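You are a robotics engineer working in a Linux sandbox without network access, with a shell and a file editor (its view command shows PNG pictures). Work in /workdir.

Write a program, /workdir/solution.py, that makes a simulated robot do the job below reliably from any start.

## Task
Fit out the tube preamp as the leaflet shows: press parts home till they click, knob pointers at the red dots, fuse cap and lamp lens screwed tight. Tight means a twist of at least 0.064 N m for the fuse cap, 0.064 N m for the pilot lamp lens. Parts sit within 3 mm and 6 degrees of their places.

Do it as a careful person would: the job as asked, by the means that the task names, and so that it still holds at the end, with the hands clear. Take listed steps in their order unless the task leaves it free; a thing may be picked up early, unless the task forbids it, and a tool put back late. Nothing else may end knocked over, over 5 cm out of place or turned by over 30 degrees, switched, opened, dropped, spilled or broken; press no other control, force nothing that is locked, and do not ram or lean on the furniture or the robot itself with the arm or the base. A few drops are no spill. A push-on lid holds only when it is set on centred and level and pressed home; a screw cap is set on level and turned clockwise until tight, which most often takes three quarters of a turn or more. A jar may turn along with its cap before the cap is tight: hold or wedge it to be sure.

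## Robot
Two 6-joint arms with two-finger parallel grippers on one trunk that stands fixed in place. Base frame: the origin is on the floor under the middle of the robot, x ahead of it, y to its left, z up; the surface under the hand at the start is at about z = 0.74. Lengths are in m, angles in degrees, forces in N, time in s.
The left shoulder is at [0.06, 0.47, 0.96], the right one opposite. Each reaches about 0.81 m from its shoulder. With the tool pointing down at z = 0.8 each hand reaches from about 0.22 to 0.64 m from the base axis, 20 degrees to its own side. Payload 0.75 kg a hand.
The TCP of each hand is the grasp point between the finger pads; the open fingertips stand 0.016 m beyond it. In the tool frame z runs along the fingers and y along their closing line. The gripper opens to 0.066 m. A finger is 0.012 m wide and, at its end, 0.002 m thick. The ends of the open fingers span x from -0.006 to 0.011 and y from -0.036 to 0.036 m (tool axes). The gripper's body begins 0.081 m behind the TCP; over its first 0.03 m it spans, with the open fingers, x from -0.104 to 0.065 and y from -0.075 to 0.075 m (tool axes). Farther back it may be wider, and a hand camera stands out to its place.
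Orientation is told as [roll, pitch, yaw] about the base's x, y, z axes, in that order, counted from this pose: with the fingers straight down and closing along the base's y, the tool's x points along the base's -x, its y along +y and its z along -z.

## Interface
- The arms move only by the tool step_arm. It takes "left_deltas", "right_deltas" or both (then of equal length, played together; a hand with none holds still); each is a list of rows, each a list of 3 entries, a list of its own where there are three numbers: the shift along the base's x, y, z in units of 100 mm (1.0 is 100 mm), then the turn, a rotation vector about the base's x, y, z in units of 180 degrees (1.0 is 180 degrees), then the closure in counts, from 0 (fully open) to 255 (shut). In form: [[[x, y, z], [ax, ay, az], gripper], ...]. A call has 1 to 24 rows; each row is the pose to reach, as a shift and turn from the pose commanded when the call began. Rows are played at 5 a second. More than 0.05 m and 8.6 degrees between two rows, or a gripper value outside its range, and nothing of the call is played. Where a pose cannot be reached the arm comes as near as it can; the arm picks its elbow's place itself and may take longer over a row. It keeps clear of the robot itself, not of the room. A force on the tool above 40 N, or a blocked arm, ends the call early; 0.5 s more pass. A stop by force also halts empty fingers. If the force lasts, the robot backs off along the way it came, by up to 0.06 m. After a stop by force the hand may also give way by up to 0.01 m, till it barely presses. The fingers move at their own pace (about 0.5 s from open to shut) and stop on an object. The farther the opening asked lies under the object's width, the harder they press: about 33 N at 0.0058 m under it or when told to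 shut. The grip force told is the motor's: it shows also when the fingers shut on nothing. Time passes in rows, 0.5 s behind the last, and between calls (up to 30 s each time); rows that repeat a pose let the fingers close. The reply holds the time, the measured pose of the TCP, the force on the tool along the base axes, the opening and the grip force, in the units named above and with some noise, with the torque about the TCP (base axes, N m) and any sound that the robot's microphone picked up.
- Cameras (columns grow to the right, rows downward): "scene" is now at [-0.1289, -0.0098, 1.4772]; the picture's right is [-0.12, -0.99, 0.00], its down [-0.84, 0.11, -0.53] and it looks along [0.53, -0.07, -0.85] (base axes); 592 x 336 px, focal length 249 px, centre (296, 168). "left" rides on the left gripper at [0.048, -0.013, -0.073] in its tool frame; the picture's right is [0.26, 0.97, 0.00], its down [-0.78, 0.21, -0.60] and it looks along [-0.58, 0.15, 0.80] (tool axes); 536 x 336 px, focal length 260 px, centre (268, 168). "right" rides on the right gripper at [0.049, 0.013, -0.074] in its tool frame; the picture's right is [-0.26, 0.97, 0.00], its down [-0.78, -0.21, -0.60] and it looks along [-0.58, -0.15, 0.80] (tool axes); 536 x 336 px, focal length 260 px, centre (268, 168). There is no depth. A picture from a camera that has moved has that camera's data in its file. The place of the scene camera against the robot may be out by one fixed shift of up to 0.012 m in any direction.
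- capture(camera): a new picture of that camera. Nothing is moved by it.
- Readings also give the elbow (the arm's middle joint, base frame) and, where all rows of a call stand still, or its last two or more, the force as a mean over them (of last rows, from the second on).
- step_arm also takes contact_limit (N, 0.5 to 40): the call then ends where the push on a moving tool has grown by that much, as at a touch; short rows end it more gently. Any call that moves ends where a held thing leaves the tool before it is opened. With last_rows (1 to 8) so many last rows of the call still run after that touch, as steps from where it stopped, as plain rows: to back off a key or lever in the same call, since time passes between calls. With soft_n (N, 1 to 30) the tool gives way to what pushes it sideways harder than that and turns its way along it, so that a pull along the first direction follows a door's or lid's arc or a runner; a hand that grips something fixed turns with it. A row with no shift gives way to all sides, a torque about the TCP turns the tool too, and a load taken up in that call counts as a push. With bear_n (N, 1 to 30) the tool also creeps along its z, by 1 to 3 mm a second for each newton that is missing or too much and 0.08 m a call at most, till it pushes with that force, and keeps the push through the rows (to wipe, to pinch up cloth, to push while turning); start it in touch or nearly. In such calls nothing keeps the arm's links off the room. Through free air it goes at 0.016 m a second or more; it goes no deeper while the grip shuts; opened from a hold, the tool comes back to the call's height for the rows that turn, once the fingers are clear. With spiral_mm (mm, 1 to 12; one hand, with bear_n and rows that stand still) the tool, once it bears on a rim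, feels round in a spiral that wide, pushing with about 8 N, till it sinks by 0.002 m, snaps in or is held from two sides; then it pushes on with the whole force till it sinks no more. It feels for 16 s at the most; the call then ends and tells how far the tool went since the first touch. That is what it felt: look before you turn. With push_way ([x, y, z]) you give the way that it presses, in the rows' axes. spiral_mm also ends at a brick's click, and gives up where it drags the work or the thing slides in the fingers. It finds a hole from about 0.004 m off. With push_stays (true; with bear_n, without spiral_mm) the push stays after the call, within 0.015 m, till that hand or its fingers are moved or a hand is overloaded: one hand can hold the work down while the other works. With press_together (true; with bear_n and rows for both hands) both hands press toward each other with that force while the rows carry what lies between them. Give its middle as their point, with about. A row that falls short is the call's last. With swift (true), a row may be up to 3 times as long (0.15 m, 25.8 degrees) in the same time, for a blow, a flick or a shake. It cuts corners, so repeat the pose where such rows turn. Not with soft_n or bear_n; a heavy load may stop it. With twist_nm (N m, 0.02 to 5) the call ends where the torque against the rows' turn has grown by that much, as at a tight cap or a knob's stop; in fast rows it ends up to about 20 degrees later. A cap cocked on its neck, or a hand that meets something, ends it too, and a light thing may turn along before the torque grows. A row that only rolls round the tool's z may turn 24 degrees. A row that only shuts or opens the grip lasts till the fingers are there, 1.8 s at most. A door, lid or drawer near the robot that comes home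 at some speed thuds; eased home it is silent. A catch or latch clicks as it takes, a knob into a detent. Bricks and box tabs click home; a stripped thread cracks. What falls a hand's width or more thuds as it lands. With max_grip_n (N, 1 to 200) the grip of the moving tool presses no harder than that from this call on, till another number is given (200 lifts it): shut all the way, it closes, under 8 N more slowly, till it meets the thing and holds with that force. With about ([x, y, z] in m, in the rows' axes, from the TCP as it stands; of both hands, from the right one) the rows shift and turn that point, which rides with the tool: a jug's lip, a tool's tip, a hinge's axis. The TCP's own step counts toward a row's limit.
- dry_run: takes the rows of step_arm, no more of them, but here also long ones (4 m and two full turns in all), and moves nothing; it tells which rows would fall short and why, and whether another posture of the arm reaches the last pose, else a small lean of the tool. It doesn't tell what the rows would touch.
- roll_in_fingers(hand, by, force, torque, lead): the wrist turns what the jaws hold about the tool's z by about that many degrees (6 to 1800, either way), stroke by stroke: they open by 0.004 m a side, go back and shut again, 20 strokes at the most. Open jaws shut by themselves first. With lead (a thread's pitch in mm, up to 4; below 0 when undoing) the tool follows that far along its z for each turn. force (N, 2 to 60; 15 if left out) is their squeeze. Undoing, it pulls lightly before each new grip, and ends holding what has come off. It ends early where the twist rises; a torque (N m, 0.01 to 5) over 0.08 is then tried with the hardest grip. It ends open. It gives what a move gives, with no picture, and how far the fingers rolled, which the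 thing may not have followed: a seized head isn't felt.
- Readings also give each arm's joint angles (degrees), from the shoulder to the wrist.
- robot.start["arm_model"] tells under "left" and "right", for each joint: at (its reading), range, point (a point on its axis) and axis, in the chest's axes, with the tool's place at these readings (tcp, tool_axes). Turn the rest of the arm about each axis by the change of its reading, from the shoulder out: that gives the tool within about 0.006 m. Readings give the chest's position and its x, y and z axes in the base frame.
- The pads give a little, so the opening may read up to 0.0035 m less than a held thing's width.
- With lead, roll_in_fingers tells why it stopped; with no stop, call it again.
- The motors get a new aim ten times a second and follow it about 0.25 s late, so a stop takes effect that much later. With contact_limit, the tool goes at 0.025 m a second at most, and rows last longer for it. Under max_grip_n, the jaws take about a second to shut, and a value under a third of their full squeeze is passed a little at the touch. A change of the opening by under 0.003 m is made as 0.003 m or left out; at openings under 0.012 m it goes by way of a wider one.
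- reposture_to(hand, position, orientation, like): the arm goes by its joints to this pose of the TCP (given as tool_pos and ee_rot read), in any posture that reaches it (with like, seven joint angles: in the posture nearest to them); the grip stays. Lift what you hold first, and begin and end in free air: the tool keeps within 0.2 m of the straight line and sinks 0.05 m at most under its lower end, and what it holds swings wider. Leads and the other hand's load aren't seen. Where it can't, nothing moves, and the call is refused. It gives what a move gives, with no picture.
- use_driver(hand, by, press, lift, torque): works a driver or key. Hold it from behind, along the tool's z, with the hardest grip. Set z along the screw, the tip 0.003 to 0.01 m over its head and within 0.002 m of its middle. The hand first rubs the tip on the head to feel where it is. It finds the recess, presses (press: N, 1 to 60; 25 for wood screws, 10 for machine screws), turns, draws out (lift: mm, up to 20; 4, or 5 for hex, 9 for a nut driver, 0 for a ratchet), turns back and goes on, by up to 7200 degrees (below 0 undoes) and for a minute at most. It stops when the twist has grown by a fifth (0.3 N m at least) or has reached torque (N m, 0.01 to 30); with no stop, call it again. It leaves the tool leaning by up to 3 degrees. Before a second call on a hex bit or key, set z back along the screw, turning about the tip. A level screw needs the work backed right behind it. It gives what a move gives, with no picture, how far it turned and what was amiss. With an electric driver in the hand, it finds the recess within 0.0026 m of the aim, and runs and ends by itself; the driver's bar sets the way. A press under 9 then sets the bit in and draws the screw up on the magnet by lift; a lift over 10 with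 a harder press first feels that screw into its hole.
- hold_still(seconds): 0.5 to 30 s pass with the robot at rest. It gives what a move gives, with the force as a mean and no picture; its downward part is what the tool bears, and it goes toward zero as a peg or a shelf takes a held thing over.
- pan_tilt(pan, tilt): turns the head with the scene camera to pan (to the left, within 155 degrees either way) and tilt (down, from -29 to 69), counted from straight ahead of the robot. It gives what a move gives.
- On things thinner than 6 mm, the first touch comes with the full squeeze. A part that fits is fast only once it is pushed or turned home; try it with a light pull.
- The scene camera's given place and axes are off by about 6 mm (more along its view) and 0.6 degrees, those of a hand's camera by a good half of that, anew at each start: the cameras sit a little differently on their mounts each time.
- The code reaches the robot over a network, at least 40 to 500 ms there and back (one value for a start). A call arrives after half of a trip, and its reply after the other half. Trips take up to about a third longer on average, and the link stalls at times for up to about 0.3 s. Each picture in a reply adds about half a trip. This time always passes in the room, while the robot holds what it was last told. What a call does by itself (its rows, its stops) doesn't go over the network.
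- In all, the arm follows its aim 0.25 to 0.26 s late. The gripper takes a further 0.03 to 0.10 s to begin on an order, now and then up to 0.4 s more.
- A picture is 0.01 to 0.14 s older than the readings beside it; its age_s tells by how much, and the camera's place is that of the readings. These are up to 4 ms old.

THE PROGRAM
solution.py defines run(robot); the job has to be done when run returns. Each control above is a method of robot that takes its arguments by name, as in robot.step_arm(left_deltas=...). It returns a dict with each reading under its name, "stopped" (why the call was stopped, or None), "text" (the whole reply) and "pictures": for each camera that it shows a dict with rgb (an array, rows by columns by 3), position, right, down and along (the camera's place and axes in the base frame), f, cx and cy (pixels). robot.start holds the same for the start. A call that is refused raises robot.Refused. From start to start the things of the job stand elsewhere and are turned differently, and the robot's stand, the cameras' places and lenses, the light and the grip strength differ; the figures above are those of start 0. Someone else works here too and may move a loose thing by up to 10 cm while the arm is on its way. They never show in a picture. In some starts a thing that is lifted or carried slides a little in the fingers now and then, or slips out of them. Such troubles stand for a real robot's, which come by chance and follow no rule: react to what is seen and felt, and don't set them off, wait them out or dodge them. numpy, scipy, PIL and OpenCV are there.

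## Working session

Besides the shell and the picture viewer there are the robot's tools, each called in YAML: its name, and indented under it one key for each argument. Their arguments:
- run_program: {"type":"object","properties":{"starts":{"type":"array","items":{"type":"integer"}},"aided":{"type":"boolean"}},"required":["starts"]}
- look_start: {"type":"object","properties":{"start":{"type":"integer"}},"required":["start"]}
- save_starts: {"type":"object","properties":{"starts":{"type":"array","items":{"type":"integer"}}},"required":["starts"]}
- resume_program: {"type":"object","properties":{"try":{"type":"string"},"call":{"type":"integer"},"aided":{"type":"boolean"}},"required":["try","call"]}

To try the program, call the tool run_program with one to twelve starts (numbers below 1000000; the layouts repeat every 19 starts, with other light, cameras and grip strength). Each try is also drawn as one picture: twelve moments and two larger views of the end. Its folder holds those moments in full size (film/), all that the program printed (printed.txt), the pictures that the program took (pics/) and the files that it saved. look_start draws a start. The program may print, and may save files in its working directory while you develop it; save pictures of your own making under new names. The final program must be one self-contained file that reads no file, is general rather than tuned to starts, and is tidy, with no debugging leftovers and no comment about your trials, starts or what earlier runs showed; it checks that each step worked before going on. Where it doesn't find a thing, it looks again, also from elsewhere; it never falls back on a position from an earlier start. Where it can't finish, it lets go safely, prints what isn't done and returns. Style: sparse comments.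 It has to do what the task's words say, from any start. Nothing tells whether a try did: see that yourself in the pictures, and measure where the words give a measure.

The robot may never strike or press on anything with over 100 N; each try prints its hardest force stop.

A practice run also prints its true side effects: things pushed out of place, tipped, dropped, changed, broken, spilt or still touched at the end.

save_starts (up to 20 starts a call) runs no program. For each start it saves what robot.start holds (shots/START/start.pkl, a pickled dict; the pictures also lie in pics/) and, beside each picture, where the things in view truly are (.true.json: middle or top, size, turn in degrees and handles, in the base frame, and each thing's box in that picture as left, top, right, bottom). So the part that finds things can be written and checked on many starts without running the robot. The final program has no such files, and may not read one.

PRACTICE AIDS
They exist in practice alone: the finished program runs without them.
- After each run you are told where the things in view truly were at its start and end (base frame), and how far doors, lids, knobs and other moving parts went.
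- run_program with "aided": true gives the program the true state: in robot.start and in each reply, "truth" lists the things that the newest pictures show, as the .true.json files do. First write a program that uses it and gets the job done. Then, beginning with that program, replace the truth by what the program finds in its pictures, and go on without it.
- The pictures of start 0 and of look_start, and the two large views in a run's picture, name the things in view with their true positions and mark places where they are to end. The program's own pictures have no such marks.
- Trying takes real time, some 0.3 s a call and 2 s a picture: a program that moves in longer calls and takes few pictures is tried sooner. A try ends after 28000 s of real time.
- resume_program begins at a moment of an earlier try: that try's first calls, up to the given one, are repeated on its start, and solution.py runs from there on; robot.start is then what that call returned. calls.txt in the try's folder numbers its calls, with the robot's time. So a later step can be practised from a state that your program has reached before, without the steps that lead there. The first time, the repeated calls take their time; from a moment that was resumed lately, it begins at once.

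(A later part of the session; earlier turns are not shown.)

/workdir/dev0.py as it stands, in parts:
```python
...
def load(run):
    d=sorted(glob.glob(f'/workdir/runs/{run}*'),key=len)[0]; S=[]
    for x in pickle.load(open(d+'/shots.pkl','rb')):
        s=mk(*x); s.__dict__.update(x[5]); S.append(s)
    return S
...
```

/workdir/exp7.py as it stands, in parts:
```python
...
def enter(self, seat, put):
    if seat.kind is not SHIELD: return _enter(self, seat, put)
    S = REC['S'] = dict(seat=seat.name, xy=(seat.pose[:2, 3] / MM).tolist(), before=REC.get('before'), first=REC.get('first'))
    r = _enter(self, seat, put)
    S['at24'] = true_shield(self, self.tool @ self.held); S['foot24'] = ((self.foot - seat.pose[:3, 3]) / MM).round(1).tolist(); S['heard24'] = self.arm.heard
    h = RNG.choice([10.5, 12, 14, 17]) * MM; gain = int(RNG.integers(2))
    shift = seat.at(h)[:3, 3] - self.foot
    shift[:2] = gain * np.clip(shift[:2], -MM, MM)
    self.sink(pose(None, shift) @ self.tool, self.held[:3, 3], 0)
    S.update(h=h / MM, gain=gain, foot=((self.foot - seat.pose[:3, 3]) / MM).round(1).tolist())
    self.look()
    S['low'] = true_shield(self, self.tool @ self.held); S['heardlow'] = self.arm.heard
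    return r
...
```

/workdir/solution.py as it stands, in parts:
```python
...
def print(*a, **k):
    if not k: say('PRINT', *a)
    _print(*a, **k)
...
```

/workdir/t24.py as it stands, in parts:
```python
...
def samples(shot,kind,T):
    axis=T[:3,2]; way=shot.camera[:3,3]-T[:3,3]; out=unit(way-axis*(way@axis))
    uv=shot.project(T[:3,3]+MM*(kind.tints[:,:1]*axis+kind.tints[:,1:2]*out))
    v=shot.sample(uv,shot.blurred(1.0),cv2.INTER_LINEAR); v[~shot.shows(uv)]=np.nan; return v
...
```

run_program:
  starts: [0,1,2,3,4,6,7,8,9,12,13,14]
  aided: true

```text
start 0: the program ran to its end; ended at 629 s after 378 calls; force stops 0; side effects: none; picture: runs/035_start0/film.png
truly, at the start (base frame, m): preamp chassis middle [0.519, 0.061, 0.808], turned -91.0 degrees; small vacuum tube middle [0.484, 0.361, 0.788], turned -91.0 degrees; tube shield middle [0.666, -0.157, 0.783], turned -91.0 degrees; small vacuum tube middle [0.483, 0.296, 0.788], turned -91.0 degrees; tube shield middle [0.665, -0.217, 0.783], turned -91.0 degrees; small vacuum tube middle [0.544, 0.36, 0.788], turned -91.0 degrees; tube shield middle [0.604, -0.156, 0.783], turned -91.0 degrees; small vacuum tube middle [0.543, 0.295, 0.788], turned -91.0 degrees; tube shield middle [0.603, -0.216, 0.783], turned -91.0 degrees; input transformer middle [0.614, 0.364, 0.788], turned -91.0 degrees; input transformer middle [0.613, 0.289, 0.788], turned -91.0 degrees; large rectifier tube middle [0.676, 0.326, 0.8], turned -91.0 degrees; gain knob middle [0.531, -0.155, 0.761], turned -91.0 degrees; level knob middle [0.53, -0.215, 0.761], turned -91.0 degrees; gain knob middle [0.466, -0.154, 0.761], turned -91.0 degrees; level knob middle [0.465, -0.214, 0.761], turned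 -91.0 degrees
truly, at the end (base frame, m): preamp chassis middle [0.519, 0.061, 0.808], turned -91.0 degrees; ceramic fuse middle [0.464, -0.274, 0.768], turned -91.0 degrees; tube shield middle [0.666, -0.157, 0.783], turned -91.0 degrees; small vacuum tube middle [0.523, 0.138, 0.832], turned -92.0 degrees; tube shield middle [0.665, -0.217, 0.783], turned -91.0 degrees; small vacuum tube middle [0.544, 0.36, 0.788], turned -91.0 degrees; tube shield middle [0.522, 0.138, 0.835], turned -88.0 degrees; small vacuum tube middle [0.543, 0.295, 0.788], turned -91.0 degrees; tube shield middle [0.521, 0.039, 0.835], turned -75.0 degrees; input transformer middle [0.614, 0.364, 0.788], turned -91.0 degrees; input transformer middle [0.613, 0.289, 0.788], turned -91.0 degrees; large rectifier tube middle [0.676, 0.326, 0.8], turned -91.0 degrees; gain knob middle [0.531, -0.155, 0.761], turned -91.0 degrees; level knob middle [0.53, -0.215, 0.761], turned -91.0 degrees; gain knob middle [0.466, -0.154, 0.761], turned -91.0 degrees; level knob middle [0.465, -0.214, 0.761], turned -91.0 degrees

start 1: the program ran to its end; ended at 609 s after 363 calls; force stops 0; side effects: none; picture: runs/035_start1/film.png
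truly, at the start (base frame, m): preamp chassis middle [0.525, 0.053, 0.808], turned -90.0 degrees; small vacuum tube middle [0.487, 0.354, 0.788], turned -90.0 degrees; tube shield middle [0.674, -0.162, 0.783], turned -90.0 degrees; small vacuum tube middle [0.486, 0.289, 0.788], turned -90.0 degrees; tube shield middle [0.674, -0.222, 0.783], turned -90.0 degrees; small vacuum tube middle [0.547, 0.353, 0.788], turned -90.0 degrees; tube shield middle [0.612, -0.162, 0.783], turned -90.0 degrees; small vacuum tube middle [0.546, 0.288, 0.788], turned -90.0 degrees; tube shield middle [0.612, -0.222, 0.783], turned -90.0 degrees; input transformer middle [0.617, 0.358, 0.788], turned -90.0 degrees; input transformer middle [0.616, 0.283, 0.788], turned -90.0 degrees; large rectifier tube middle [0.679, 0.321, 0.8], turned -90.0 degrees; gain knob middle [0.539, -0.162, 0.761], turned -90.0 degrees; level knob middle [0.539, -0.222, 0.761], turned -90.0 degrees; gain knob middle [0.474, -0.161, 0.761], turned -90.0 degrees; level knob middle [0.474, -0.221, 0.761], turned -90.0 degrees
truly, at the end (base frame, m): preamp chassis middle [0.525, 0.053, 0.808], turned -90.0 degrees; ceramic fuse middle [0.473, -0.281, 0.768], turned -90.0 degrees; tube shield middle [0.674, -0.162, 0.783], turned -90.0 degrees; small vacuum tube middle [0.527, 0.182, 0.832], turned -90.0 degrees; tube shield middle [0.674, -0.222, 0.783], turned -90.0 degrees; tube shield middle [0.528, 0.181, 0.835], turned -101.0 degrees; small vacuum tube middle [0.546, 0.288, 0.788], turned -90.0 degrees; tube shield middle [0.528, 0.081, 0.835], turned -120.0 degrees; input transformer middle [0.617, 0.358, 0.788], turned -90.0 degrees; input transformer middle [0.616, 0.283, 0.788], turned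 -90.0 degrees; large rectifier tube middle [0.68, 0.321, 0.8], turned -90.0 degrees; gain knob middle [0.539, -0.162, 0.761], turned -90.0 degrees; level knob middle [0.539, -0.222, 0.761], turned -90.0 degrees; gain knob middle [0.474, -0.161, 0.761], turned -90.0 degrees; level knob middle [0.474, -0.221, 0.761], turned -90.0 degrees; fuse cap middle [0.538, -0.282, 0.764], turned -90.0 degrees

start 2: the program ran to its end; ended at 580 s after 364 calls; force stops 0; side effects: none; picture: runs/035_start2/film.png
truly, at the start (base frame, m): preamp chassis middle [0.529, 0.05, 0.808], turned -90.0 degrees; small vacuum tube middle [0.489, 0.35, 0.788], turned -90.0 degrees; tube shield middle [0.679, -0.165, 0.783], turned -90.0 degrees; small vacuum tube middle [0.489, 0.285, 0.788], turned -90.0 degrees; tube shield middle [0.679, -0.225, 0.783], turned -90.0 degrees; small vacuum tube middle [0.549, 0.35, 0.788], turned -90.0 degrees; tube shield middle [0.617, -0.165, 0.783], turned -90.0 degrees; small vacuum tube middle [0.549, 0.285, 0.788], turned -90.0 degrees; tube shield middle [0.617, -0.225, 0.783], turned -90.0 degrees; input transformer middle [0.619, 0.355, 0.788], turned -90.0 degrees; input transformer middle [0.619, 0.28, 0.788], turned -90.0 degrees; large rectifier tube middle [0.682, 0.318, 0.8], turned -90.0 degrees; gain knob middle [0.544, -0.165, 0.761], turned -90.0 degrees; level knob middle [0.544, -0.225, 0.761], turned -90.0 degrees; gain knob middle [0.479, -0.165, 0.761], turned -90.0 degrees; level knob middle [0.479, -0.225, 0.761], turned -90.0 degrees
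truly, at the end (base frame, m): preamp chassis middle [0.529, 0.05, 0.808], turned -90.0 degrees; ceramic fuse middle [0.479, -0.285, 0.768], turned -90.0 degrees; tube shield middle [0.679, -0.165, 0.783], turned -90.0 degrees; small vacuum tube middle [0.531, 0.128, 0.832], turned -90.0 degrees; tube shield middle [0.679, -0.225, 0.783], turned -90.0 degrees; small vacuum tube middle [0.549, 0.35, 0.788], turned -90.0 degrees; tube shield middle [0.531, 0.128, 0.835], turned -75.0 degrees; small vacuum tube middle [0.549, 0.285, 0.788], turned -90.0 degrees; tube shield middle [0.531, 0.028, 0.835], turned -46.0 degrees; input transformer middle [0.619, 0.355, 0.788], turned -90.0 degrees; input transformer middle [0.619, 0.28, 0.788], turned -90.0 degrees; large rectifier tube middle [0.682, 0.318, 0.8], turned -90.0 degrees; gain knob middle [0.544, -0.165, 0.761], turned -90.0 degrees; level knob middle [0.544, -0.225, 0.761], turned -90.0 degrees; gain knob middle [0.479, -0.165, 0.761], turned -90.0 degrees; level knob middle [0.479, -0.225, 0.761], turned -90.0 degrees

start 3: the program ran to its end; ended at 660 s after 368 calls; force stops 0; side effects: none; picture: runs/035_start3/film.png
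truly, at the start (base frame, m): preamp chassis middle [0.539, 0.056, 0.808], turned -88.0 degrees; small vacuum tube middle [0.489, 0.354, 0.788], turned -88.0 degrees; tube shield middle [0.697, -0.154, 0.783], turned -88.0 degrees; small vacuum tube middle [0.491, 0.289, 0.788], turned -88.0 degrees; tube shield middle [0.699, -0.214, 0.783], turned -88.0 degrees; small vacuum tube middle [0.549, 0.356, 0.788], turned -88.0 degrees; tube shield middle [0.635, -0.156, 0.783], turned -88.0 degrees; small vacuum tube middle [0.551, 0.291, 0.788], turned -88.0 degrees; tube shield middle [0.637, -0.216, 0.783], turned -88.0 degrees; input transformer middle [0.618, 0.364, 0.788], turned -88.0 degrees; input transformer middle [0.621, 0.289, 0.788], turned -88.0 degrees; large rectifier tube middle [0.683, 0.329, 0.8], turned -88.0 degrees; gain knob middle [0.562, -0.158, 0.761], turned -88.0 degrees; level knob middle [0.564, -0.218, 0.761], turned -88.0 degrees; gain knob middle [0.497, -0.161, 0.761], turned -88.0 degrees; level knob middle [0.499, -0.221, 0.761], turned -88.0 degrees
truly, at the end (base frame, m): preamp chassis middle [0.539, 0.056, 0.808], turned -88.0 degrees; ceramic fuse middle [0.501, -0.281, 0.768], turned -88.0 degrees; tube shield middle [0.697, -0.154, 0.783], turned -88.0 degrees; small vacuum tube middle [0.537, 0.184, 0.832], turned -88.0 degrees; tube shield middle [0.699, -0.214, 0.783], turned -88.0 degrees; tube shield middle [0.537, 0.184, 0.835], turned -97.0 degrees; small vacuum tube middle [0.551, 0.291, 0.788], turned -88.0 degrees; tube shield middle [0.54, 0.084, 0.835], turned -83.0 degrees; input transformer middle [0.618, 0.364, 0.788], turned -88.0 degrees; input transformer middle [0.621, 0.289, 0.788], turned -88.0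 degrees; large rectifier tube middle [0.683, 0.329, 0.8], turned -88.0 degrees; gain knob middle [0.562, -0.158, 0.761], turned -88.0 degrees; level knob middle [0.564, -0.218, 0.761], turned -88.0 degrees; gain knob middle [0.497, -0.161, 0.761], turned -88.0 degrees; level knob middle [0.499, -0.221, 0.761], turned -88.0 degrees; fuse cap middle [0.566, -0.278, 0.764], turned -88.0 degrees

start 4: the program ran to its end; ended at 582 s after 373 calls; force stops 0; side effects: none; picture: runs/035_start4/film.png
truly, at the start (base frame, m): preamp chassis middle [0.525, 0.057, 0.808], turned -87.0 degrees; ceramic fuse middle [0.491, -0.28, 0.768], turned -87.0 degrees; small vacuum tube middle [0.471, 0.355, 0.788], turned -87.0 degrees; tube shield middle [0.685, -0.151, 0.783], turned -87.0 degrees; small vacuum tube middle [0.474, 0.29, 0.788], turned -87.0 degrees; tube shield middle [0.688, -0.211, 0.783], turned -87.0 degrees; small vacuum tube middle [0.531, 0.357, 0.788], turned -87.0 degrees; tube shield middle [0.623, -0.154, 0.783], turned -87.0 degrees; small vacuum tube middle [0.534, 0.292, 0.788], turned -87.0 degrees; tube shield middle [0.626, -0.214, 0.783], turned -87.0 degrees; input transformer middle [0.6, 0.366, 0.788], turned -87.0 degrees; input transformer middle [0.604, 0.291, 0.788], turned -87.0 degrees; large rectifier tube middle [0.665, 0.332, 0.8], turned -87.0 degrees; gain knob middle [0.55, -0.157, 0.761], turned -87.0 degrees; level knob middle [0.553, -0.217, 0.761], turned -87.0 degrees; gain knob middle [0.485, -0.16, 0.761], turned -87.0 degrees
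truly, at the end (base frame, m): preamp chassis middle [0.525, 0.057, 0.808], turned -87.0 degrees; ceramic fuse middle [0.491, -0.28, 0.768], turned -87.0 degrees; tube shield middle [0.685, -0.151, 0.783], turned -87.0 degrees; small vacuum tube middle [0.524, 0.135, 0.833], turned -82.0 degrees; tube shield middle [0.688, -0.211, 0.783], turned -87.0 degrees; small vacuum tube middle [0.531, 0.357, 0.788], turned -87.0 degrees; tube shield middle [0.523, 0.135, 0.835], turned -72.0 degrees; small vacuum tube middle [0.534, 0.292, 0.788], turned -87.0 degrees; tube shield middle [0.528, 0.035, 0.835], turned -83.0 degrees; input transformer middle [0.6, 0.366, 0.788], turned -87.0 degrees; input transformer middle [0.604, 0.291, 0.788], turned -87.0 degrees; large rectifier tube middle [0.665, 0.332, 0.8], turned -87.0 degrees; gain knob middle [0.55, -0.157, 0.761], turned -87.0 degrees; level knob middle [0.553, -0.217, 0.761], turned -87.0 degrees; gain knob middle [0.485, -0.16, 0.761], turned -87.0 degrees; level knob middle [0.488, -0.22, 0.761], turned -87.0 degrees

start 6: the program ran to its end; ended at 658 s after 356 calls; force stops 0; side effects: none; picture: runs/035_start6/film.png
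truly, at the start (base frame, m): preamp chassis middle [0.529, 0.05, 0.808], turned -90.0 degrees; small vacuum tube middle [0.489, 0.35, 0.788], turned -90.0 degrees; tube shield middle [0.679, -0.165, 0.783], turned -90.0 degrees; small vacuum tube middle [0.489, 0.285, 0.788], turned -90.0 degrees; tube shield middle [0.679, -0.225, 0.783], turned -90.0 degrees; small vacuum tube middle [0.549, 0.35, 0.788], turned -90.0 degrees; tube shield middle [0.617, -0.165, 0.783], turned -90.0 degrees; small vacuum tube middle [0.549, 0.285, 0.788], turned -90.0 degrees; tube shield middle [0.617, -0.225, 0.783], turned -90.0 degrees; input transformer middle [0.619, 0.355, 0.788], turned -90.0 degrees; input transformer middle [0.619, 0.28, 0.788], turned -90.0 degrees; large rectifier tube middle [0.682, 0.318, 0.8], turned -90.0 degrees; gain knob middle [0.544, -0.165, 0.761], turned -90.0 degrees; level knob middle [0.544, -0.225, 0.761], turned -90.0 degrees; gain knob middle [0.479, -0.165, 0.761], turned -90.0 degrees; level knob middle [0.479, -0.225, 0.761], turned -90.0 degrees
truly, at the end (base frame, m): preamp chassis middle [0.529, 0.05, 0.808], turned -90.0 degrees; ceramic fuse middle [0.479, -0.285, 0.768], turned -90.0 degrees; tube shield middle [0.679, -0.165, 0.783], turned -90.0 degrees; small vacuum tube middle [0.531, 0.178, 0.832], turned -91.0 degrees; tube shield middle [0.679, -0.225, 0.783], turned -90.0 degrees; small vacuum tube middle [0.549, 0.35, 0.788], turned -90.0 degrees; tube shield middle [0.531, 0.178, 0.835], turned -105.0 degrees; small vacuum tube middle [0.549, 0.285, 0.788], turned -90.0 degrees; tube shield middle [0.531, 0.078, 0.835], turned -78.0 degrees; input transformer middle [0.619, 0.355, 0.788], turned -90.0 degrees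; input transformer middle [0.619, 0.28, 0.788], turned -90.0 degrees; large rectifier tube middle [0.682, 0.318, 0.8], turned -90.0 degrees; gain knob middle [0.544, -0.165, 0.761], turned -90.0 degrees; level knob middle [0.544, -0.225, 0.761], turned -90.0 degrees; gain knob middle [0.479, -0.165, 0.761], turned -90.0 degrees; level knob middle [0.479, -0.225, 0.761], turned -90.0 degrees

start 7: the program ran to its end; ended at 647 s after 402 calls; force stops 0; side effects: none; picture: runs/035_start7/film.png
truly, at the start (base frame, m): preamp chassis middle [0.529, 0.05, 0.808], turned -90.0 degrees; small vacuum tube middle [0.489, 0.35, 0.788], turned -90.0 degrees; tube shield middle [0.679, -0.165, 0.783], turned -90.0 degrees; small vacuum tube middle [0.489, 0.285, 0.788], turned -90.0 degrees; tube shield middle [0.679, -0.225, 0.783], turned -90.0 degrees; small vacuum tube middle [0.549, 0.35, 0.788], turned -90.0 degrees; tube shield middle [0.617, -0.165, 0.783], turned -90.0 degrees; small vacuum tube middle [0.549, 0.285, 0.788], turned -90.0 degrees; tube shield middle [0.617, -0.225, 0.783], turned -90.0 degrees; input transformer middle [0.619, 0.355, 0.788], turned -90.0 degrees; input transformer middle [0.619, 0.28, 0.788], turned -90.0 degrees; large rectifier tube middle [0.682, 0.318, 0.8], turned -90.0 degrees; gain knob middle [0.544, -0.165, 0.761], turned -90.0 degrees; level knob middle [0.544, -0.225, 0.761], turned -90.0 degrees; gain knob middle [0.479, -0.165, 0.761], turned -90.0 degrees; level knob middle [0.479, -0.225, 0.761], turned -90.0 degrees
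truly, at the end (base frame, m): preamp chassis middle [0.529, 0.05, 0.808], turned -90.0 degrees; ceramic fuse middle [0.479, -0.285, 0.768], turned -90.0 degrees; tube shield middle [0.679, -0.165, 0.783], turned -90.0 degrees; small vacuum tube middle [0.531, 0.128, 0.832], turned -90.0 degrees; tube shield middle [0.679, -0.225, 0.783], turned -90.0 degrees; small vacuum tube middle [0.549, 0.35, 0.788], turned -90.0 degrees; tube shield middle [0.531, 0.128, 0.835], turned -101.0 degrees; small vacuum tube middle [0.549, 0.285, 0.788], turned -90.0 degrees; tube shield middle [0.531, 0.028, 0.835], turned -69.0 degrees; input transformer middle [0.619, 0.355, 0.788], turned -90.0 degrees; input transformer middle [0.619, 0.28, 0.788], turned -90.0 degrees; large rectifier tube middle [0.682, 0.318, 0.8], turned -90.0 degrees; gain knob middle [0.544, -0.165, 0.761], turned -90.0 degrees; level knob middle [0.544, -0.225, 0.761], turned -90.0 degrees; gain knob middle [0.479, -0.165, 0.761], turned -90.0 degrees; level knob middle [0.479, -0.225, 0.761], turned -90.0 degrees
V4: a place is out of reach for the left arm

start 8: the program ran to its end; ended at 564 s after 362 calls; force stops 0; side effects: none; picture: runs/035_start8/film.png
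truly, at the start (base frame, m): preamp chassis middle [0.515, 0.029, 0.808], turned -90.0 degrees; ceramic fuse middle [0.464, -0.306, 0.768], turned -90.0 degrees; small vacuum tube middle [0.476, 0.329, 0.788], turned -90.0 degrees; tube shield middle [0.665, -0.187, 0.783], turned -90.0 degrees; small vacuum tube middle [0.476, 0.264, 0.788], turned -90.0 degrees; tube shield middle [0.665, -0.247, 0.783], turned -90.0 degrees; small vacuum tube middle [0.536, 0.329, 0.788], turned -90.0 degrees; tube shield middle [0.603, -0.186, 0.783], turned -90.0 degrees; small vacuum tube middle [0.536, 0.264, 0.788], turned -90.0 degrees; tube shield middle [0.603, -0.246, 0.783], turned -90.0 degrees; input transformer middle [0.606, 0.334, 0.788], turned -90.0 degrees; input transformer middle [0.606, 0.259, 0.788], turned -90.0 degrees; large rectifier tube middle [0.669, 0.296, 0.8], turned -90.0 degrees; gain knob middle [0.53, -0.186, 0.761], turned -90.0 degrees; level knob middle [0.53, -0.246, 0.761], turned -90.0 degrees; gain knob middle [0.465, -0.186, 0.761], turned -90.0 degrees
truly, at the end (base frame, m): preamp chassis middle [0.515, 0.029, 0.808], turned -90.0 degrees; ceramic fuse middle [0.464, -0.306, 0.768], turned -90.0 degrees; tube shield middle [0.665, -0.187, 0.783], turned -90.0 degrees; small vacuum tube middle [0.518, 0.157, 0.833], turned -91.0 degrees; tube shield middle [0.665, -0.247, 0.783], turned -90.0 degrees; small vacuum tube middle [0.536, 0.329, 0.788], turned -90.0 degrees; tube shield middle [0.518, 0.157, 0.835], turned -81.0 degrees; small vacuum tube middle [0.536, 0.264, 0.788], turned -90.0 degrees; tube shield middle [0.517, 0.057, 0.835], turned -80.0 degrees; input transformer middle [0.606, 0.334, 0.788], turned -90.0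 degrees; input transformer middle [0.606, 0.259, 0.788], turned -90.0 degrees; large rectifier tube middle [0.669, 0.296, 0.8], turned -90.0 degrees; gain knob middle [0.53, -0.186, 0.761], turned -90.0 degrees; level knob middle [0.53, -0.246, 0.761], turned -90.0 degrees; gain knob middle [0.465, -0.186, 0.761], turned -90.0 degrees; level knob middle [0.465, -0.246, 0.761], turned -90.0 degrees

start 9: the program ran to its end; ended at 584 s after 372 calls; force stops 0; side effects: none; picture: runs/035_start9/film.png
truly, at the start (base frame, m): preamp chassis middle [0.528, 0.061, 0.808], turned -92.0 degrees; small vacuum tube middle [0.499, 0.363, 0.788], turned -92.0 degrees; tube shield middle [0.67, -0.159, 0.783], turned -92.0 degrees; small vacuum tube middle [0.497, 0.298, 0.788], turned -92.0 degrees; tube shield middle [0.667, -0.219, 0.783], turned -92.0 degrees; small vacuum tube middle [0.559, 0.36, 0.788], turned -92.0 degrees; tube shield middle [0.608, -0.157, 0.783], turned -92.0 degrees; small vacuum tube middle [0.556, 0.295, 0.788], turned -92.0 degrees; tube shield middle [0.605, -0.217, 0.783], turned -92.0 degrees; input transformer middle [0.629, 0.363, 0.788], turned -92.0 degrees; input transformer middle [0.626, 0.288, 0.788], turned -92.0 degrees; large rectifier tube middle [0.691, 0.323, 0.8], turned -92.0 degrees; gain knob middle [0.535, -0.154, 0.761], turned -92.0 degrees; level knob middle [0.532, -0.214, 0.761], turned -92.0 degrees; gain knob middle [0.47, -0.152, 0.761], turned -92.0 degrees; level knob middle [0.467, -0.212, 0.761], turned -92.0 degrees
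truly, at the end (base frame, m): preamp chassis middle [0.528, 0.061, 0.808], turned -92.0 degrees; ceramic fuse middle [0.465, -0.272, 0.768], turned -92.0 degrees; tube shield middle [0.67, -0.159, 0.783], turned -92.0 degrees; small vacuum tube middle [0.533, 0.139, 0.832], turned -93.0 degrees; tube shield middle [0.667, -0.219, 0.783], turned -92.0 degrees; tube shield middle [0.533, 0.139, 0.835], turned -76.0 degrees; small vacuum tube middle [0.557, 0.295, 0.788], turned -92.0 degrees; tube shield middle [0.529, 0.039, 0.835], turned -104.0 degrees; input transformer middle [0.629, 0.363, 0.788], turned -92.0 degrees; input transformer middle [0.626, 0.288, 0.788], turned -92.0 degrees; large rectifier tube middle [0.691, 0.323, 0.8], turned -92.0 degrees; gain knob middle [0.535, -0.154, 0.761], turned -92.0 degrees; level knob middle [0.532, -0.214, 0.761], turned -92.0 degrees; gain knob middle [0.47, -0.152, 0.761], turned -92.0 degrees; level knob middle [0.468, -0.212, 0.761], turned -92.0 degrees; fuse cap middle [0.53, -0.274, 0.764], turned -92.0 degrees

start 12: the program ran to its end; ended at 652 s after 355 calls; force stops 0; side effects: none; picture: runs/035_start12/film.png
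truly, at the start (base frame, m): preamp chassis middle [0.529, 0.06, 0.808], turned -92.0 degrees; small vacuum tube middle [0.5, 0.361, 0.788], turned -92.0 degrees; tube shield middle [0.671, -0.161, 0.783], turned -92.0 degrees; small vacuum tube middle [0.497, 0.296, 0.788], turned -92.0 degrees; tube shield middle [0.669, -0.22, 0.783], turned -92.0 degrees; small vacuum tube middle [0.56, 0.359, 0.788], turned -92.0 degrees; tube shield middle [0.609, -0.158, 0.783], turned -92.0 degrees; small vacuum tube middle [0.557, 0.294, 0.788], turned -92.0 degrees; tube shield middle [0.607, -0.218, 0.783], turned -92.0 degrees; input transformer middle [0.63, 0.361, 0.788], turned -92.0 degrees; input transformer middle [0.627, 0.286, 0.788], turned -92.0 degrees; large rectifier tube middle [0.692, 0.322, 0.8], turned -92.0 degrees; gain knob middle [0.536, -0.156, 0.761], turned -92.0 degrees; level knob middle [0.534, -0.216, 0.761], turned -92.0 degrees; gain knob middle [0.471, -0.153, 0.761], turned -92.0 degrees; level knob middle [0.469, -0.213, 0.761], turned -92.0 degrees
truly, at the end (base frame, m): preamp chassis middle [0.529, 0.06, 0.808], turned -92.0 degrees; ceramic fuse middle [0.467, -0.273, 0.768], turned -92.0 degrees; tube shield middle [0.671, -0.161, 0.783], turned -92.0 degrees; small vacuum tube middle [0.536, 0.187, 0.832], turned -90.0 degrees; tube shield middle [0.669, -0.221, 0.783], turned -92.0 degrees; tube shield middle [0.536, 0.188, 0.835], turned -66.0 degrees; small vacuum tube middle [0.558, 0.294, 0.788], turned -92.0 degrees; tube shield middle [0.532, 0.087, 0.835], turned -79.0 degrees; input transformer middle [0.63, 0.361, 0.788], turned -92.0 degrees; input transformer middle [0.627, 0.286, 0.788], turned -92.0 degrees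; large rectifier tube middle [0.692, 0.322, 0.8], turned -92.0 degrees; gain knob middle [0.536, -0.156, 0.761], turned -92.0 degrees; level knob middle [0.534, -0.216, 0.761], turned -92.0 degrees; gain knob middle [0.471, -0.153, 0.761], turned -92.0 degrees; level knob middle [0.469, -0.213, 0.761], turned -92.0 degrees; fuse cap middle [0.532, -0.276, 0.764], turned -92.0 degrees

start 13: the program ran to its end; ended at 795 s after 398 calls; force stops 0; side effects: none; picture: runs/035_start13/film.png
truly, at the start (base frame, m): preamp chassis middle [0.529, 0.05, 0.808], turned -90.0 degrees; small vacuum tube middle [0.489, 0.35, 0.788], turned -90.0 degrees; tube shield middle [0.679, -0.165, 0.783], turned -90.0 degrees; small vacuum tube middle [0.489, 0.285, 0.788], turned -90.0 degrees; tube shield middle [0.679, -0.225, 0.783], turned -90.0 degrees; small vacuum tube middle [0.549, 0.35, 0.788], turned -90.0 degrees; tube shield middle [0.617, -0.165, 0.783], turned -90.0 degrees; small vacuum tube middle [0.549, 0.285, 0.788], turned -90.0 degrees; tube shield middle [0.617, -0.225, 0.783], turned -90.0 degrees; input transformer middle [0.619, 0.355, 0.788], turned -90.0 degrees; input transformer middle [0.619, 0.28, 0.788], turned -90.0 degrees; large rectifier tube middle [0.682, 0.318, 0.8], turned -90.0 degrees; gain knob middle [0.544, -0.165, 0.761], turned -90.0 degrees; level knob middle [0.544, -0.225, 0.761], turned -90.0 degrees; gain knob middle [0.479, -0.165, 0.761], turned -90.0 degrees; level knob middle [0.479, -0.225, 0.761], turned -90.0 degrees
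truly, at the end (base frame, m): preamp chassis middle [0.529, 0.05, 0.808], turned -90.0 degrees; ceramic fuse middle [0.479, -0.285, 0.768], turned -90.0 degrees; tube shield middle [0.679, -0.165, 0.783], turned -90.0 degrees; small vacuum tube middle [0.531, 0.128, 0.832], turned -90.0 degrees; tube shield middle [0.679, -0.225, 0.783], turned -90.0 degrees; small vacuum tube middle [0.549, 0.35, 0.788], turned -90.0 degrees; tube shield middle [0.531, 0.128, 0.835], turned -75.0 degrees; small vacuum tube middle [0.549, 0.285, 0.788], turned -90.0 degrees; tube shield middle [0.531, 0.028, 0.835], turned -73.0 degrees; input transformer middle [0.619, 0.355, 0.788], turned -90.0 degrees; input transformer middle [0.619, 0.28, 0.788], turned -90.0 degrees; large rectifier tube middle [0.682, 0.318, 0.8], turned -90.0 degrees; gain knob middle [0.544, -0.165, 0.761], turned -90.0 degrees; level knob middle [0.544, -0.225, 0.761], turned -90.0 degrees; gain knob middle [0.479, -0.165, 0.761], turned -90.0 degrees; level knob middle [0.479, -0.225, 0.761], turned -90.0 degrees

start 14: the program ran to its end; ended at 580 s after 359 calls; force stops 0; side effects: none; picture: runs/035_start14/film.png
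truly, at the start (base frame, m): preamp chassis middle [0.529, 0.05, 0.808], turned -90.0 degrees; small vacuum tube middle [0.489, 0.35, 0.788], turned -90.0 degrees; tube shield middle [0.679, -0.165, 0.783], turned -90.0 degrees; small vacuum tube middle [0.489, 0.285, 0.788], turned -90.0 degrees; tube shield middle [0.679, -0.225, 0.783], turned -90.0 degrees; small vacuum tube middle [0.549, 0.35, 0.788], turned -90.0 degrees; tube shield middle [0.617, -0.165, 0.783], turned -90.0 degrees; small vacuum tube middle [0.549, 0.285, 0.788], turned -90.0 degrees; tube shield middle [0.617, -0.225, 0.783], turned -90.0 degrees; input transformer middle [0.619, 0.355, 0.788], turned -90.0 degrees; input transformer middle [0.619, 0.28, 0.788], turned -90.0 degrees; large rectifier tube middle [0.682, 0.318, 0.8], turned -90.0 degrees; gain knob middle [0.544, -0.165, 0.761], turned -90.0 degrees; level knob middle [0.544, -0.225, 0.761], turned -90.0 degrees; gain knob middle [0.479, -0.165, 0.761], turned -90.0 degrees; level knob middle [0.479, -0.225, 0.761], turned -90.0 degrees
truly, at the end (base frame, m): preamp chassis middle [0.529, 0.05, 0.808], turned -90.0 degrees; ceramic fuse middle [0.479, -0.285, 0.768], turned -90.0 degrees; tube shield middle [0.679, -0.165, 0.783], turned -90.0 degrees; small vacuum tube middle [0.531, 0.128, 0.833], turned -88.0 degrees; tube shield middle [0.679, -0.225, 0.783], turned -90.0 degrees; small vacuum tube middle [0.549, 0.35, 0.788], turned -90.0 degrees; tube shield middle [0.531, 0.128, 0.835], turned -77.0 degrees; small vacuum tube middle [0.549, 0.285, 0.788], turned -90.0 degrees; tube shield middle [0.531, 0.028, 0.835], turned -82.0 degrees; input transformer middle [0.619, 0.355, 0.788], turned -90.0 degrees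; input transformer middle [0.619, 0.28, 0.788], turned -90.0 degrees; large rectifier tube middle [0.682, 0.318, 0.8], turned -90.0 degrees; gain knob middle [0.544, -0.165, 0.761], turned -90.0 degrees; level knob middle [0.544, -0.225, 0.761], turned -90.0 degrees; gain knob middle [0.479, -0.165, 0.761], turned -90.0 degrees; level knob middle [0.479, -0.225, 0.761], turned -90.0 degrees
```

```bash
cd /workdir && cp src_034/final.txt solution.py && cat > an7.py <<'F'
import glob,sys,numpy as np
np.set_printoptions(precision=1,suppress=True,linewidth=200)
R=[]
for d in sorted(glob.glob(f'runs/{sys.argv[1]}_start*')):
    for l in open(d+'/samples.txt'):
        S=eval(l,{'np':np}); S['d']=d[10:]; R.append(S)
def y(S,k): return S[k]['yaw'] if S.get(k) else np.nan
for S in R:
    S['hold']=y(S,'at24')-y(S,'before'); S['lead']=y(S,'low')-y(S,'at24'); S['drop']=y(S,'after')-y(S,'low')
    S['off']=np.array(S['low']['c'][:2])-S['xy'] if S.get('low') else np.full(2,np.nan)
    S['z']=S['after']['c'][2]-31.5 if S.get('after') else np.nan
if __name__=='__main__':
    for h in (10.5,12,14,17):
        for g in (0,1):
            Q=[S for S in R if abs(S['h']-h)<.1 and S['gain']==g]
            dr=np.array([S['drop'] for S in Q]); 
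            print(h,g,len(Q),'foot z %.1f±%.1f'%(np.mean([S['foot'][2] for S in Q])+.5,np.std([S['foot'][2] for S in Q])),'drop rms %.1f max %.0f'%(np.sqrt(np.nanmean(dr**2)),np.nanmax(abs(dr))),'lead rms %.1f'%np.sqrt(np.nanmean([S['lead']**2 for S in Q])),
              'caught',sum(S['z']>5 for S in Q),'pops',sum('pop' in S['heard'] for S in Q), 'off %.1f'%np.nanmean([np.hypot(*S['off']) for S in Q]))
    last=None
    for S in R:
        k=(S['d'],S['seat'])
        if k!=last: print('\n',*k,end=': ')
        last=k
        print('%+.0f/%+.0f/%+.0f%s%s'%(S['hold'],S['lead'],S['drop'],'C'*bool(S['z']>5),'P'*('pop' in S['heard'])),end='  ')
F
python3 an7.py 035
```

```text
10.5 0 26 foot z 12.1±2.5 drop rms 1.8 max 5 lead rms 1.0 caught 2 pops 1 off 1.1
10.5 1 17 foot z 12.1±2.2 drop rms 2.8 max 6 lead rms 0.2 caught 0 pops 3 off 1.4
12 0 21 foot z 13.1±1.5 drop rms 1.8 max 7 lead rms 0.7 caught 1 pops 1 off 1.0
12 1 17 foot z 14.0±2.0 drop rms 1.7 max 5 lead rms 0.2 caught 0 pops 1 off 1.3
14 0 20 foot z 15.9±2.8 drop rms 5.0 max 17 lead rms 1.4 caught 0 pops 2 off 1.4
14 1 28 foot z 15.7±1.8 drop rms 2.4 max 8 lead rms 0.4 caught 0 pops 1 off 1.3
17 0 23 foot z 19.0±1.9 drop rms 2.7 max 8 lead rms 0.2 caught 0 pops 1 off 1.4
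17 1 16 foot z 19.6±1.5 drop rms 3.5 max 13 lead rms 0.6 caught 0 pops 1 off 1.4

 tart0 V4: +1/+0/+0  +1/+0/-1  +1/+0/-1  +6/+2/+2  +2/+0/+0  +1/+0/+0  +0/+0/+2  
 tart0 V2: +1/+0/+2  +0/+0/+0  -1/+0/+0  +0/+0/+2  +0/+0/-1  +0/+0/+0  +0/+0/-1P  
 tart1 V3: -6/+0/-5  +0/+0/-1  +4/+0/-2  +1/+0/-6  +5/+0/+0  +0/+0/+0  +1/+1/-8  
 tart1 V1: +1/+0/+0  +0/+0/+0  +0/+0/-4  -7/+0/+0  -1/+0/+0  +0/+0/+0  +0/+0/+0  
 tart12 V3: +1/+0/+6  +4/+0/+0  +0/+0/+1  +1/+0/+0  -1/+0/+0  +0/+1/-1  +1/+0/+0  
 tart12 V1: +0/+0/-1  -1/+0/+7  +0/+0/+1  +1/+0/+5P  +4/+3/+2  -1/+0/+1  +0/+0/+3  
 tart13 V4: +1/+0/+0  +1/-1/-1  +1/+0/-1  +1/+0/+0  +3/+0/-1P  +5/+2/-4  +7/+0/+5  
 tart13 V2: +0/+0/+0  +1/+0/-1  +0/+0/-1  +2/+0/-1  +3/+0/+1  +3/+0/-5  +6/+0/+4  
 tart14 V4: +1/+0/+1  +1/+0/+3  +3/+0/+0C  +2/+0/+0  +2/+0/+0  +0/+0/+2P  +0/-1/-6  
 tart14 V2: +1/+0/+0  +0/+0/+0  +1/+0/+2  +4/+0/-1  +2/+0/+0CP  +1/+0/+0  +2/+0/+0  
 tart2 V4: +3/+0/+0  +0/+0/+3  +1/+4/-6  +1/+5/+0  +5/+0/+0P  -1/+0/+13  +0/+0/+17  
 tart2 V2: +0/+0/+0  +11/+0/+2  -1/+0/-1  +0/+0/-1  +0/+1/-1  +0/+0/+2  -1/+0/+1  
 tart3 V3: +1/+0/-1  +0/+0/+0  +1/+0/+0  +1/+0/+1  +1/+0/+0  +0/+0/+1  +1/+0/+1  
 tart3 V1: -1/+0/+0  -2/+0/+1  -1/+0/+0  -1/-1/+1  -1/+0/-1  -6/+0/-1  +0/+0/+1  
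 tart4 V4: -4/+0/+2  +0/+0/+0  +3/+0/-1  +0/+0/+0  +2/+0/-1  +0/+0/+0  +4/+0/+0  
 tart4 V2: +1/+0/+1  +2/+0/+0  +2/+0/+2P  +1/+0/+0  +1/+0/+0  +2/+0/+0  +0/+0/+1  
 tart6 V3: +0/+0/+0  +1/+0/+1  +1/+0/+0  +0/+0/+0  +1/+0/+1  +1/+1/+5  +0/+0/+0  
 tart6 V1: +0/+0/+0  -1/+0/+1  +0/+0/+0  +0/+0/-5  +0/+0/+0  +0/+0/+0  -12/+0/+0  
 tart7 V4: +1/+0/+5  +0/+0/+0  +4/+0/+1  +1/+0/+3P  +0/+0/+8  -1/+0/+0  +16/+0/+5  
 tart7 V2: +2/+0/-3  -1/-1/+1  -1/+0/-2  +0/+0/+0  -4/-1/-1  +0/+0/+0  -1/+0/+0  
 tart8 V3: +1/+0/+0  +0/+0/+0P  +0/+0/+0  +2/+0/+0  +7/+0/+1  +2/+0/+0  +0/+0/+0  
 tart8 V1: +1/+0/+0  -1/+0/+0C  +1/+0/+0  +0/+0/-1  +0/-1/+8  -1/+1/+2  +0/+0/+0P  
 tart9 V4: +1/+0/+0  +0/+0/-5  -2/+0/+1  -1/+0/+4  +0/+0/+0  -4/-4/+2P  -1/-2/+4  
 tart9 V2: +0/+0/+0  +0/+0/+0  +0/+0/+0  +0/+0/+7  +1/+0/+0  +0/+0/+0  +0/+0/+5  
```

```bash
cd /workdir && python3 - <<'F'
import sys; sys.argv=['x','035']
from an7 import *
for S in R:
    if 'pop' in S['heard']: print(S['d'],S['seat'],'first',S['first'],repr(S['heard24']),repr(S['heardlow']),repr(S['heard']),S['foot24'],S['foot'],S['off'])
F=[S for S in R if S['first']]
print('first', len(F), 'hold rms',np.sqrt(np.nanmean([S['hold']**2 for S in F])), 'drop', np.sqrt(np.nanmean([S['drop']**2 for S in F])), [ (round(S['before']['yaw']),round(S['after']['yaw'])) for S in F])
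F
grep -B12 -A8 "out of reach" runs/035_start7/log.txt | cut -c1-170; grep -n "" runs/034_start74/calls.txt | sed -n '560,640p' | cut -c1-60 | head -5
```

```text
tart0 V2 first False 'pop' 'pop' 'pop' [-0.4, -0.3, 22.8] [0.5, -0.3, 10.9] [ 0.7 -0.9]
tart12 V1 first False '' 'pop' 'pop' [-0.8, -0.1, 24.7] [-0.4, 0.3, 11.4] [1.5 0.2]
tart13 V4 first False '' 'pop' 'pop' [-2.2, 1.1, 24.1] [-1.6, -0.2, 10.3] [ 2. -2.]
tart14 V4 first False '' 'pop' 'pop' [-1.1, 0.0, 26.4] [0.9, -1.3, 15.0] [ 3. -2.]
tart14 V2 first False 'pop' 'pop' 'pop' [0.2, 1.2, 24.9] [-0.5, 1.8, 8.2] [0. 1.]
tart2 V4 first False 'pop' 'pop' 'pop' [-1.1, -0.5, 23.7] [-0.2, -0.3, 14.6] [ 0. -1.]
tart4 V2 first False 'pop' 'pop' 'pop' [-1.9, 1.4, 21.0] [-2.2, 1.7, 15.2] [-1.9  1.1]
tart7 V4 first False 'pop' 'pop' 'pop' [-0.1, -0.2, 27.1] [0.5, -0.6, 19.6] [ 1. -1.]
tart8 V3 first False 'pop' 'pop' 'pop' [0.2, -1.4, 25.7] [0.4, -1.3, 15.7] [ 1. -2.]
tart8 V1 first False '' 'pop' 'pop' [-0.6, 0.1, 24.0] [1.6, -0.5, 13.5] [ 3. -1.]
tart9 V4 first False '' 'pop' 'pop' [-1.9, 0.9, 24.9] [-1.3, -0.1, 16.7] [ 0.8 -1.9]
first 24 hold rms 1.8142950880897701 drop 2.111476576553321 [(0, 1), (1, 4), (-14, -25), (0, 1), (0, 7), (2, 1), (-1, 0), (3, 3), (0, 2), (1, 2), (-1, 2), (3, 3), (-2, -2), (3, 2), (-1, -3), (2, 4), (0, 0), (2, 2), (0, 6), (1, 0), (-3, -2), (0, 1), (-5, -4), (3, 3)]
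 362 shiel V4:pre locate 1.19 [-0.6  0.9  0.9] yaw 0 | err [-0.4  0.2  0.5] yaw 22 tilt 0
 365 shiel V4:at  locate 1.16 [ 0.6 -0.5 -0.8] yaw 0 | err [ 0.2 -0.3 -0.3] yaw 22 tilt 0
 365 shiel V4:at  grasp error [0.8 0.4 5.4]
 368 shiel V4:at  locate 1.19 [-0.1 -0.0  0.1] yaw 0 | err [ 0.1 -0.3 -0.2] yaw 22 tilt 0
 368 shiel V4:at  grasp error [ 0.0 -0.2  2.9]
 372 shiel V4:at  locate 1.21 [ 0.2 -0.1 -0.1] yaw 0 | err [ 0.3 -0.4 -0.3] yaw 22 tilt 0
 372 shiel V4:at  grasp error [-0.0 -0.3  3.0]
 375 shiel V4:at  locate 1.10 [-1.0  0.6  1.1] yaw 0 | err [-0.7  0.2  0.8] yaw 22 tilt 0
 375 shiel V4:at  grasp error [ 1.4 -0.1 -1.6]
 376 shiel V4:shut width 24.8
 376 shiel V4:shut load 1.45 1.38 moved [-0.0  0.0  0.0] tilt 0 yaw -0 bias [-0.1 -0.7 -0.1] | err [-0.5  0.5  1.2] yaw 21 tilt 1
 381 shiel V4:high load 1.37 0.67 moved [-0.8  0.8 -3.9] tilt 6 yaw -0 bias [0.0 0.0 0.0] | err [-0.6 -0.3  0.8] yaw 17 tilt 6
 381 shiel V4:down PRINT V4: a place is out of reach for the left arm
 388 shiel V4:high load 1.40 1.38 moved [-0.0  0.0  0.0] tilt 0 yaw -17 bias [0.0 0.0 0.0] | err [-0.8  2.8  0.3] yaw 0 tilt 1
 391 shiel V4:down lowered [-0.3 -0.9  0.3] tilt 0.2 F [-0.4  2.1  4.5]
 396 shiel V4:    wall 768
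 396 shiel V4:    move left [-187  -48  -19] h-60 t24 [  0 -20  67] h-43 t24
 398 shiel V4:pre locate 1.33 [-0.7 -1.9  0.9] yaw -17 | err [-2.0  0.3  1.4] yaw 0 tilt 0
 402 shiel V4:at  locate 1.28 [ 0.2 -0.7 -0.9] yaw -17 | err [-1.7 -0.4  0.6] yaw 0 tilt 0
 402 shiel V4:at  grasp error [ 1.6 -1.4  3.7]
 405 shiel V4:at  locate 1.23 [ 0.3  0.4 -0.2] yaw -17 | err [-1.5 -0.0  0.4] yaw 0 tilt 0
560:560 1040.8 s capture
561:561 1043.0 s step_arm
562:562 1047.4 s step_arm
563:563 1047.4 s capture
564:564 1049.8 s step_arm
```

```bash
cd /workdir && ls runs/035_start2/pics | wc -l && python3 - <<'F'
import pickle,glob,cv2,numpy as np
M=[];f=open('runs/035_start2/meta.pkl','rb')
while True:
    try: M.append(pickle.load(f))
    except EOFError: break
P=[p for p in sorted(glob.glob('runs/035_start2/pics/*')) if p.endswith(('.png','.jpg')) and 'scene' not in p]
print(len(M),len(P),P[:4])
P=P[-len(M):]
ims=[]
for m,p in zip(M,P):
    d=m[-1]
    if d['step'].startswith('shiel V4') and d['tag'] in('pre','after','high'):
        ims.append((d['tag'],p))
sel=[i for i in ims if i[0]=='pre'][:2]+[i for i in ims if i[0]=='pre'][-1:]+[i for i in ims if i[0]=='after'][::3]
out=[cv2.resize(cv2.imread(p)[20:336,130:400],None,fx=2,fy=2,interpolation=cv2.INTER_CUBIC) for _,p in sel[:6]]
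cv2.imwrite('v/sh.png',np.vstack([np.hstack(out[:3]),np.hstack(out[3:6])]))
F
```

```text
300
147 149 ['runs/035_start2/pics/000_left.png', 'runs/035_start2/pics/000_right.png', 'runs/035_start2/pics/005_left.png', 'runs/035_start2/pics/007_left.png']
```

View /workdir/v/sh.png

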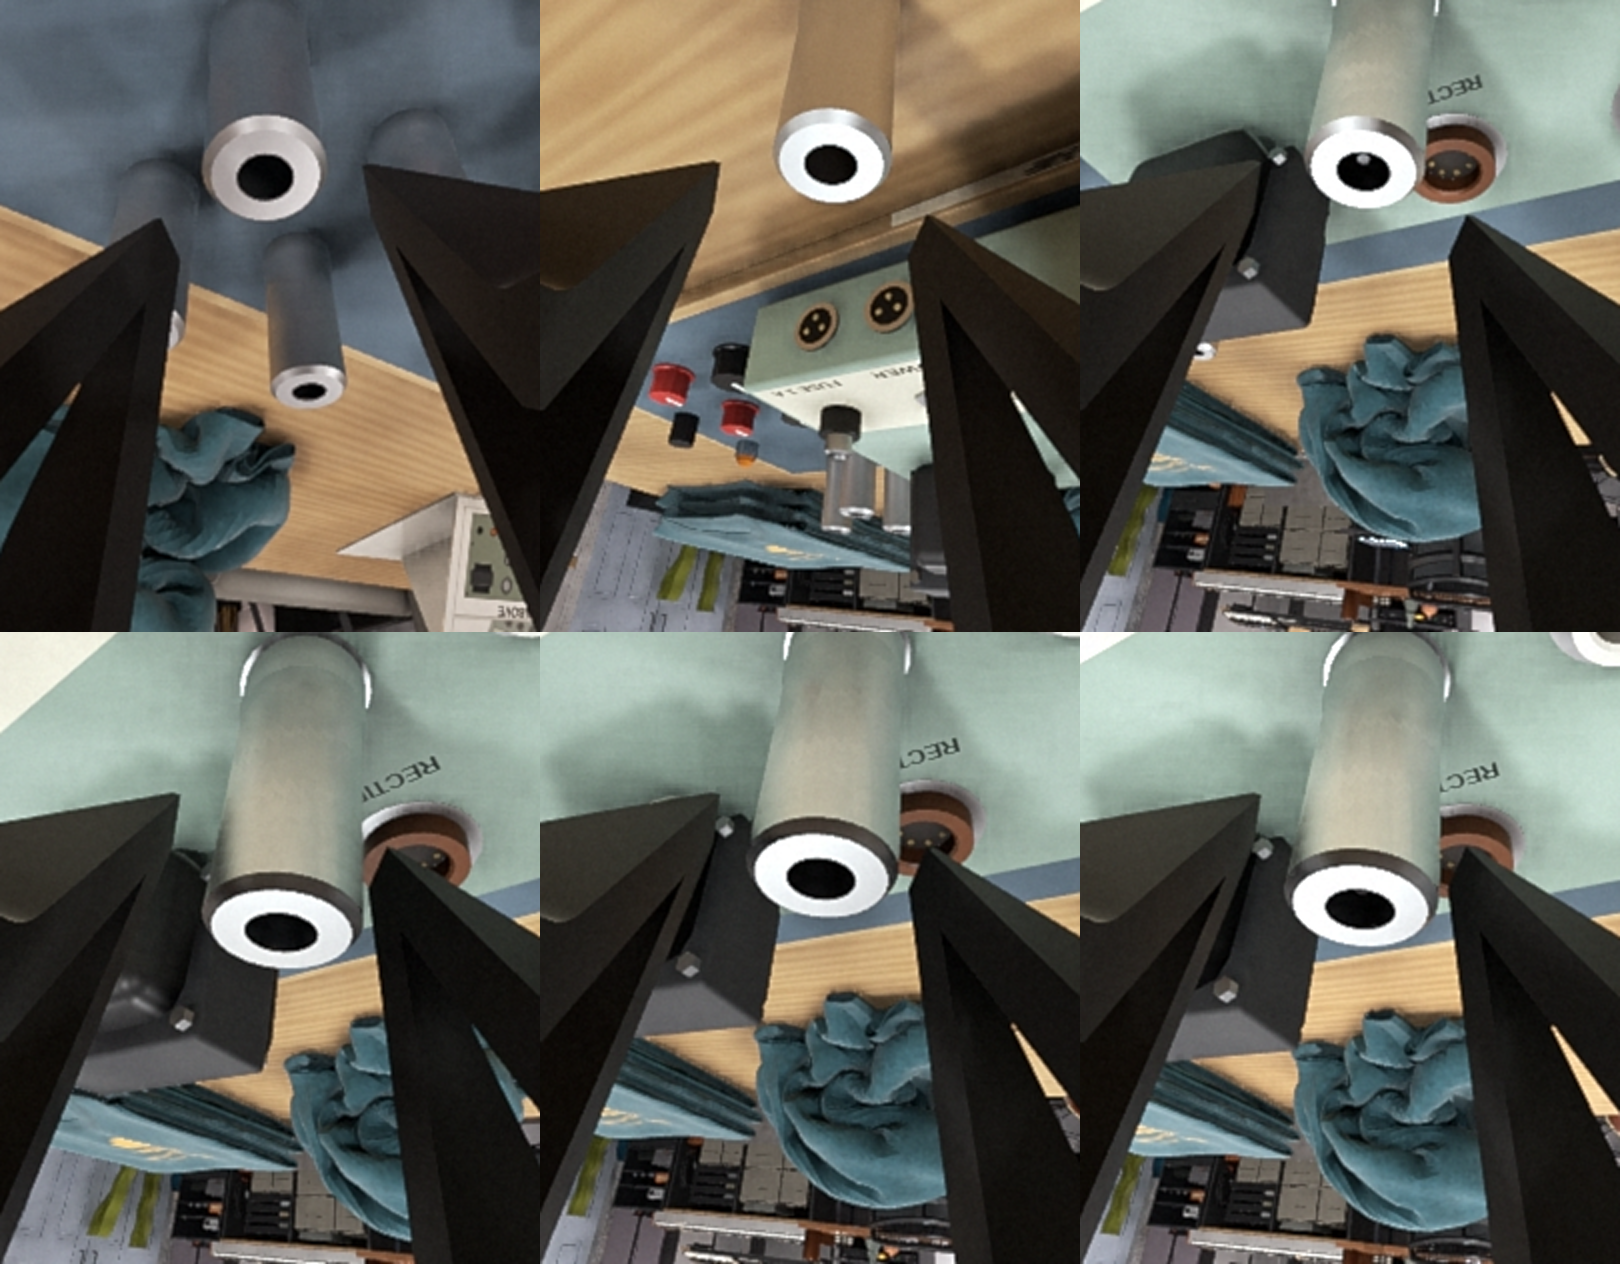

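```bash
cd /workdir && cmp solution.py src_034/final.txt && cmp solution.py runs/034_start66/solution.py && echo same
```

```text
same
```

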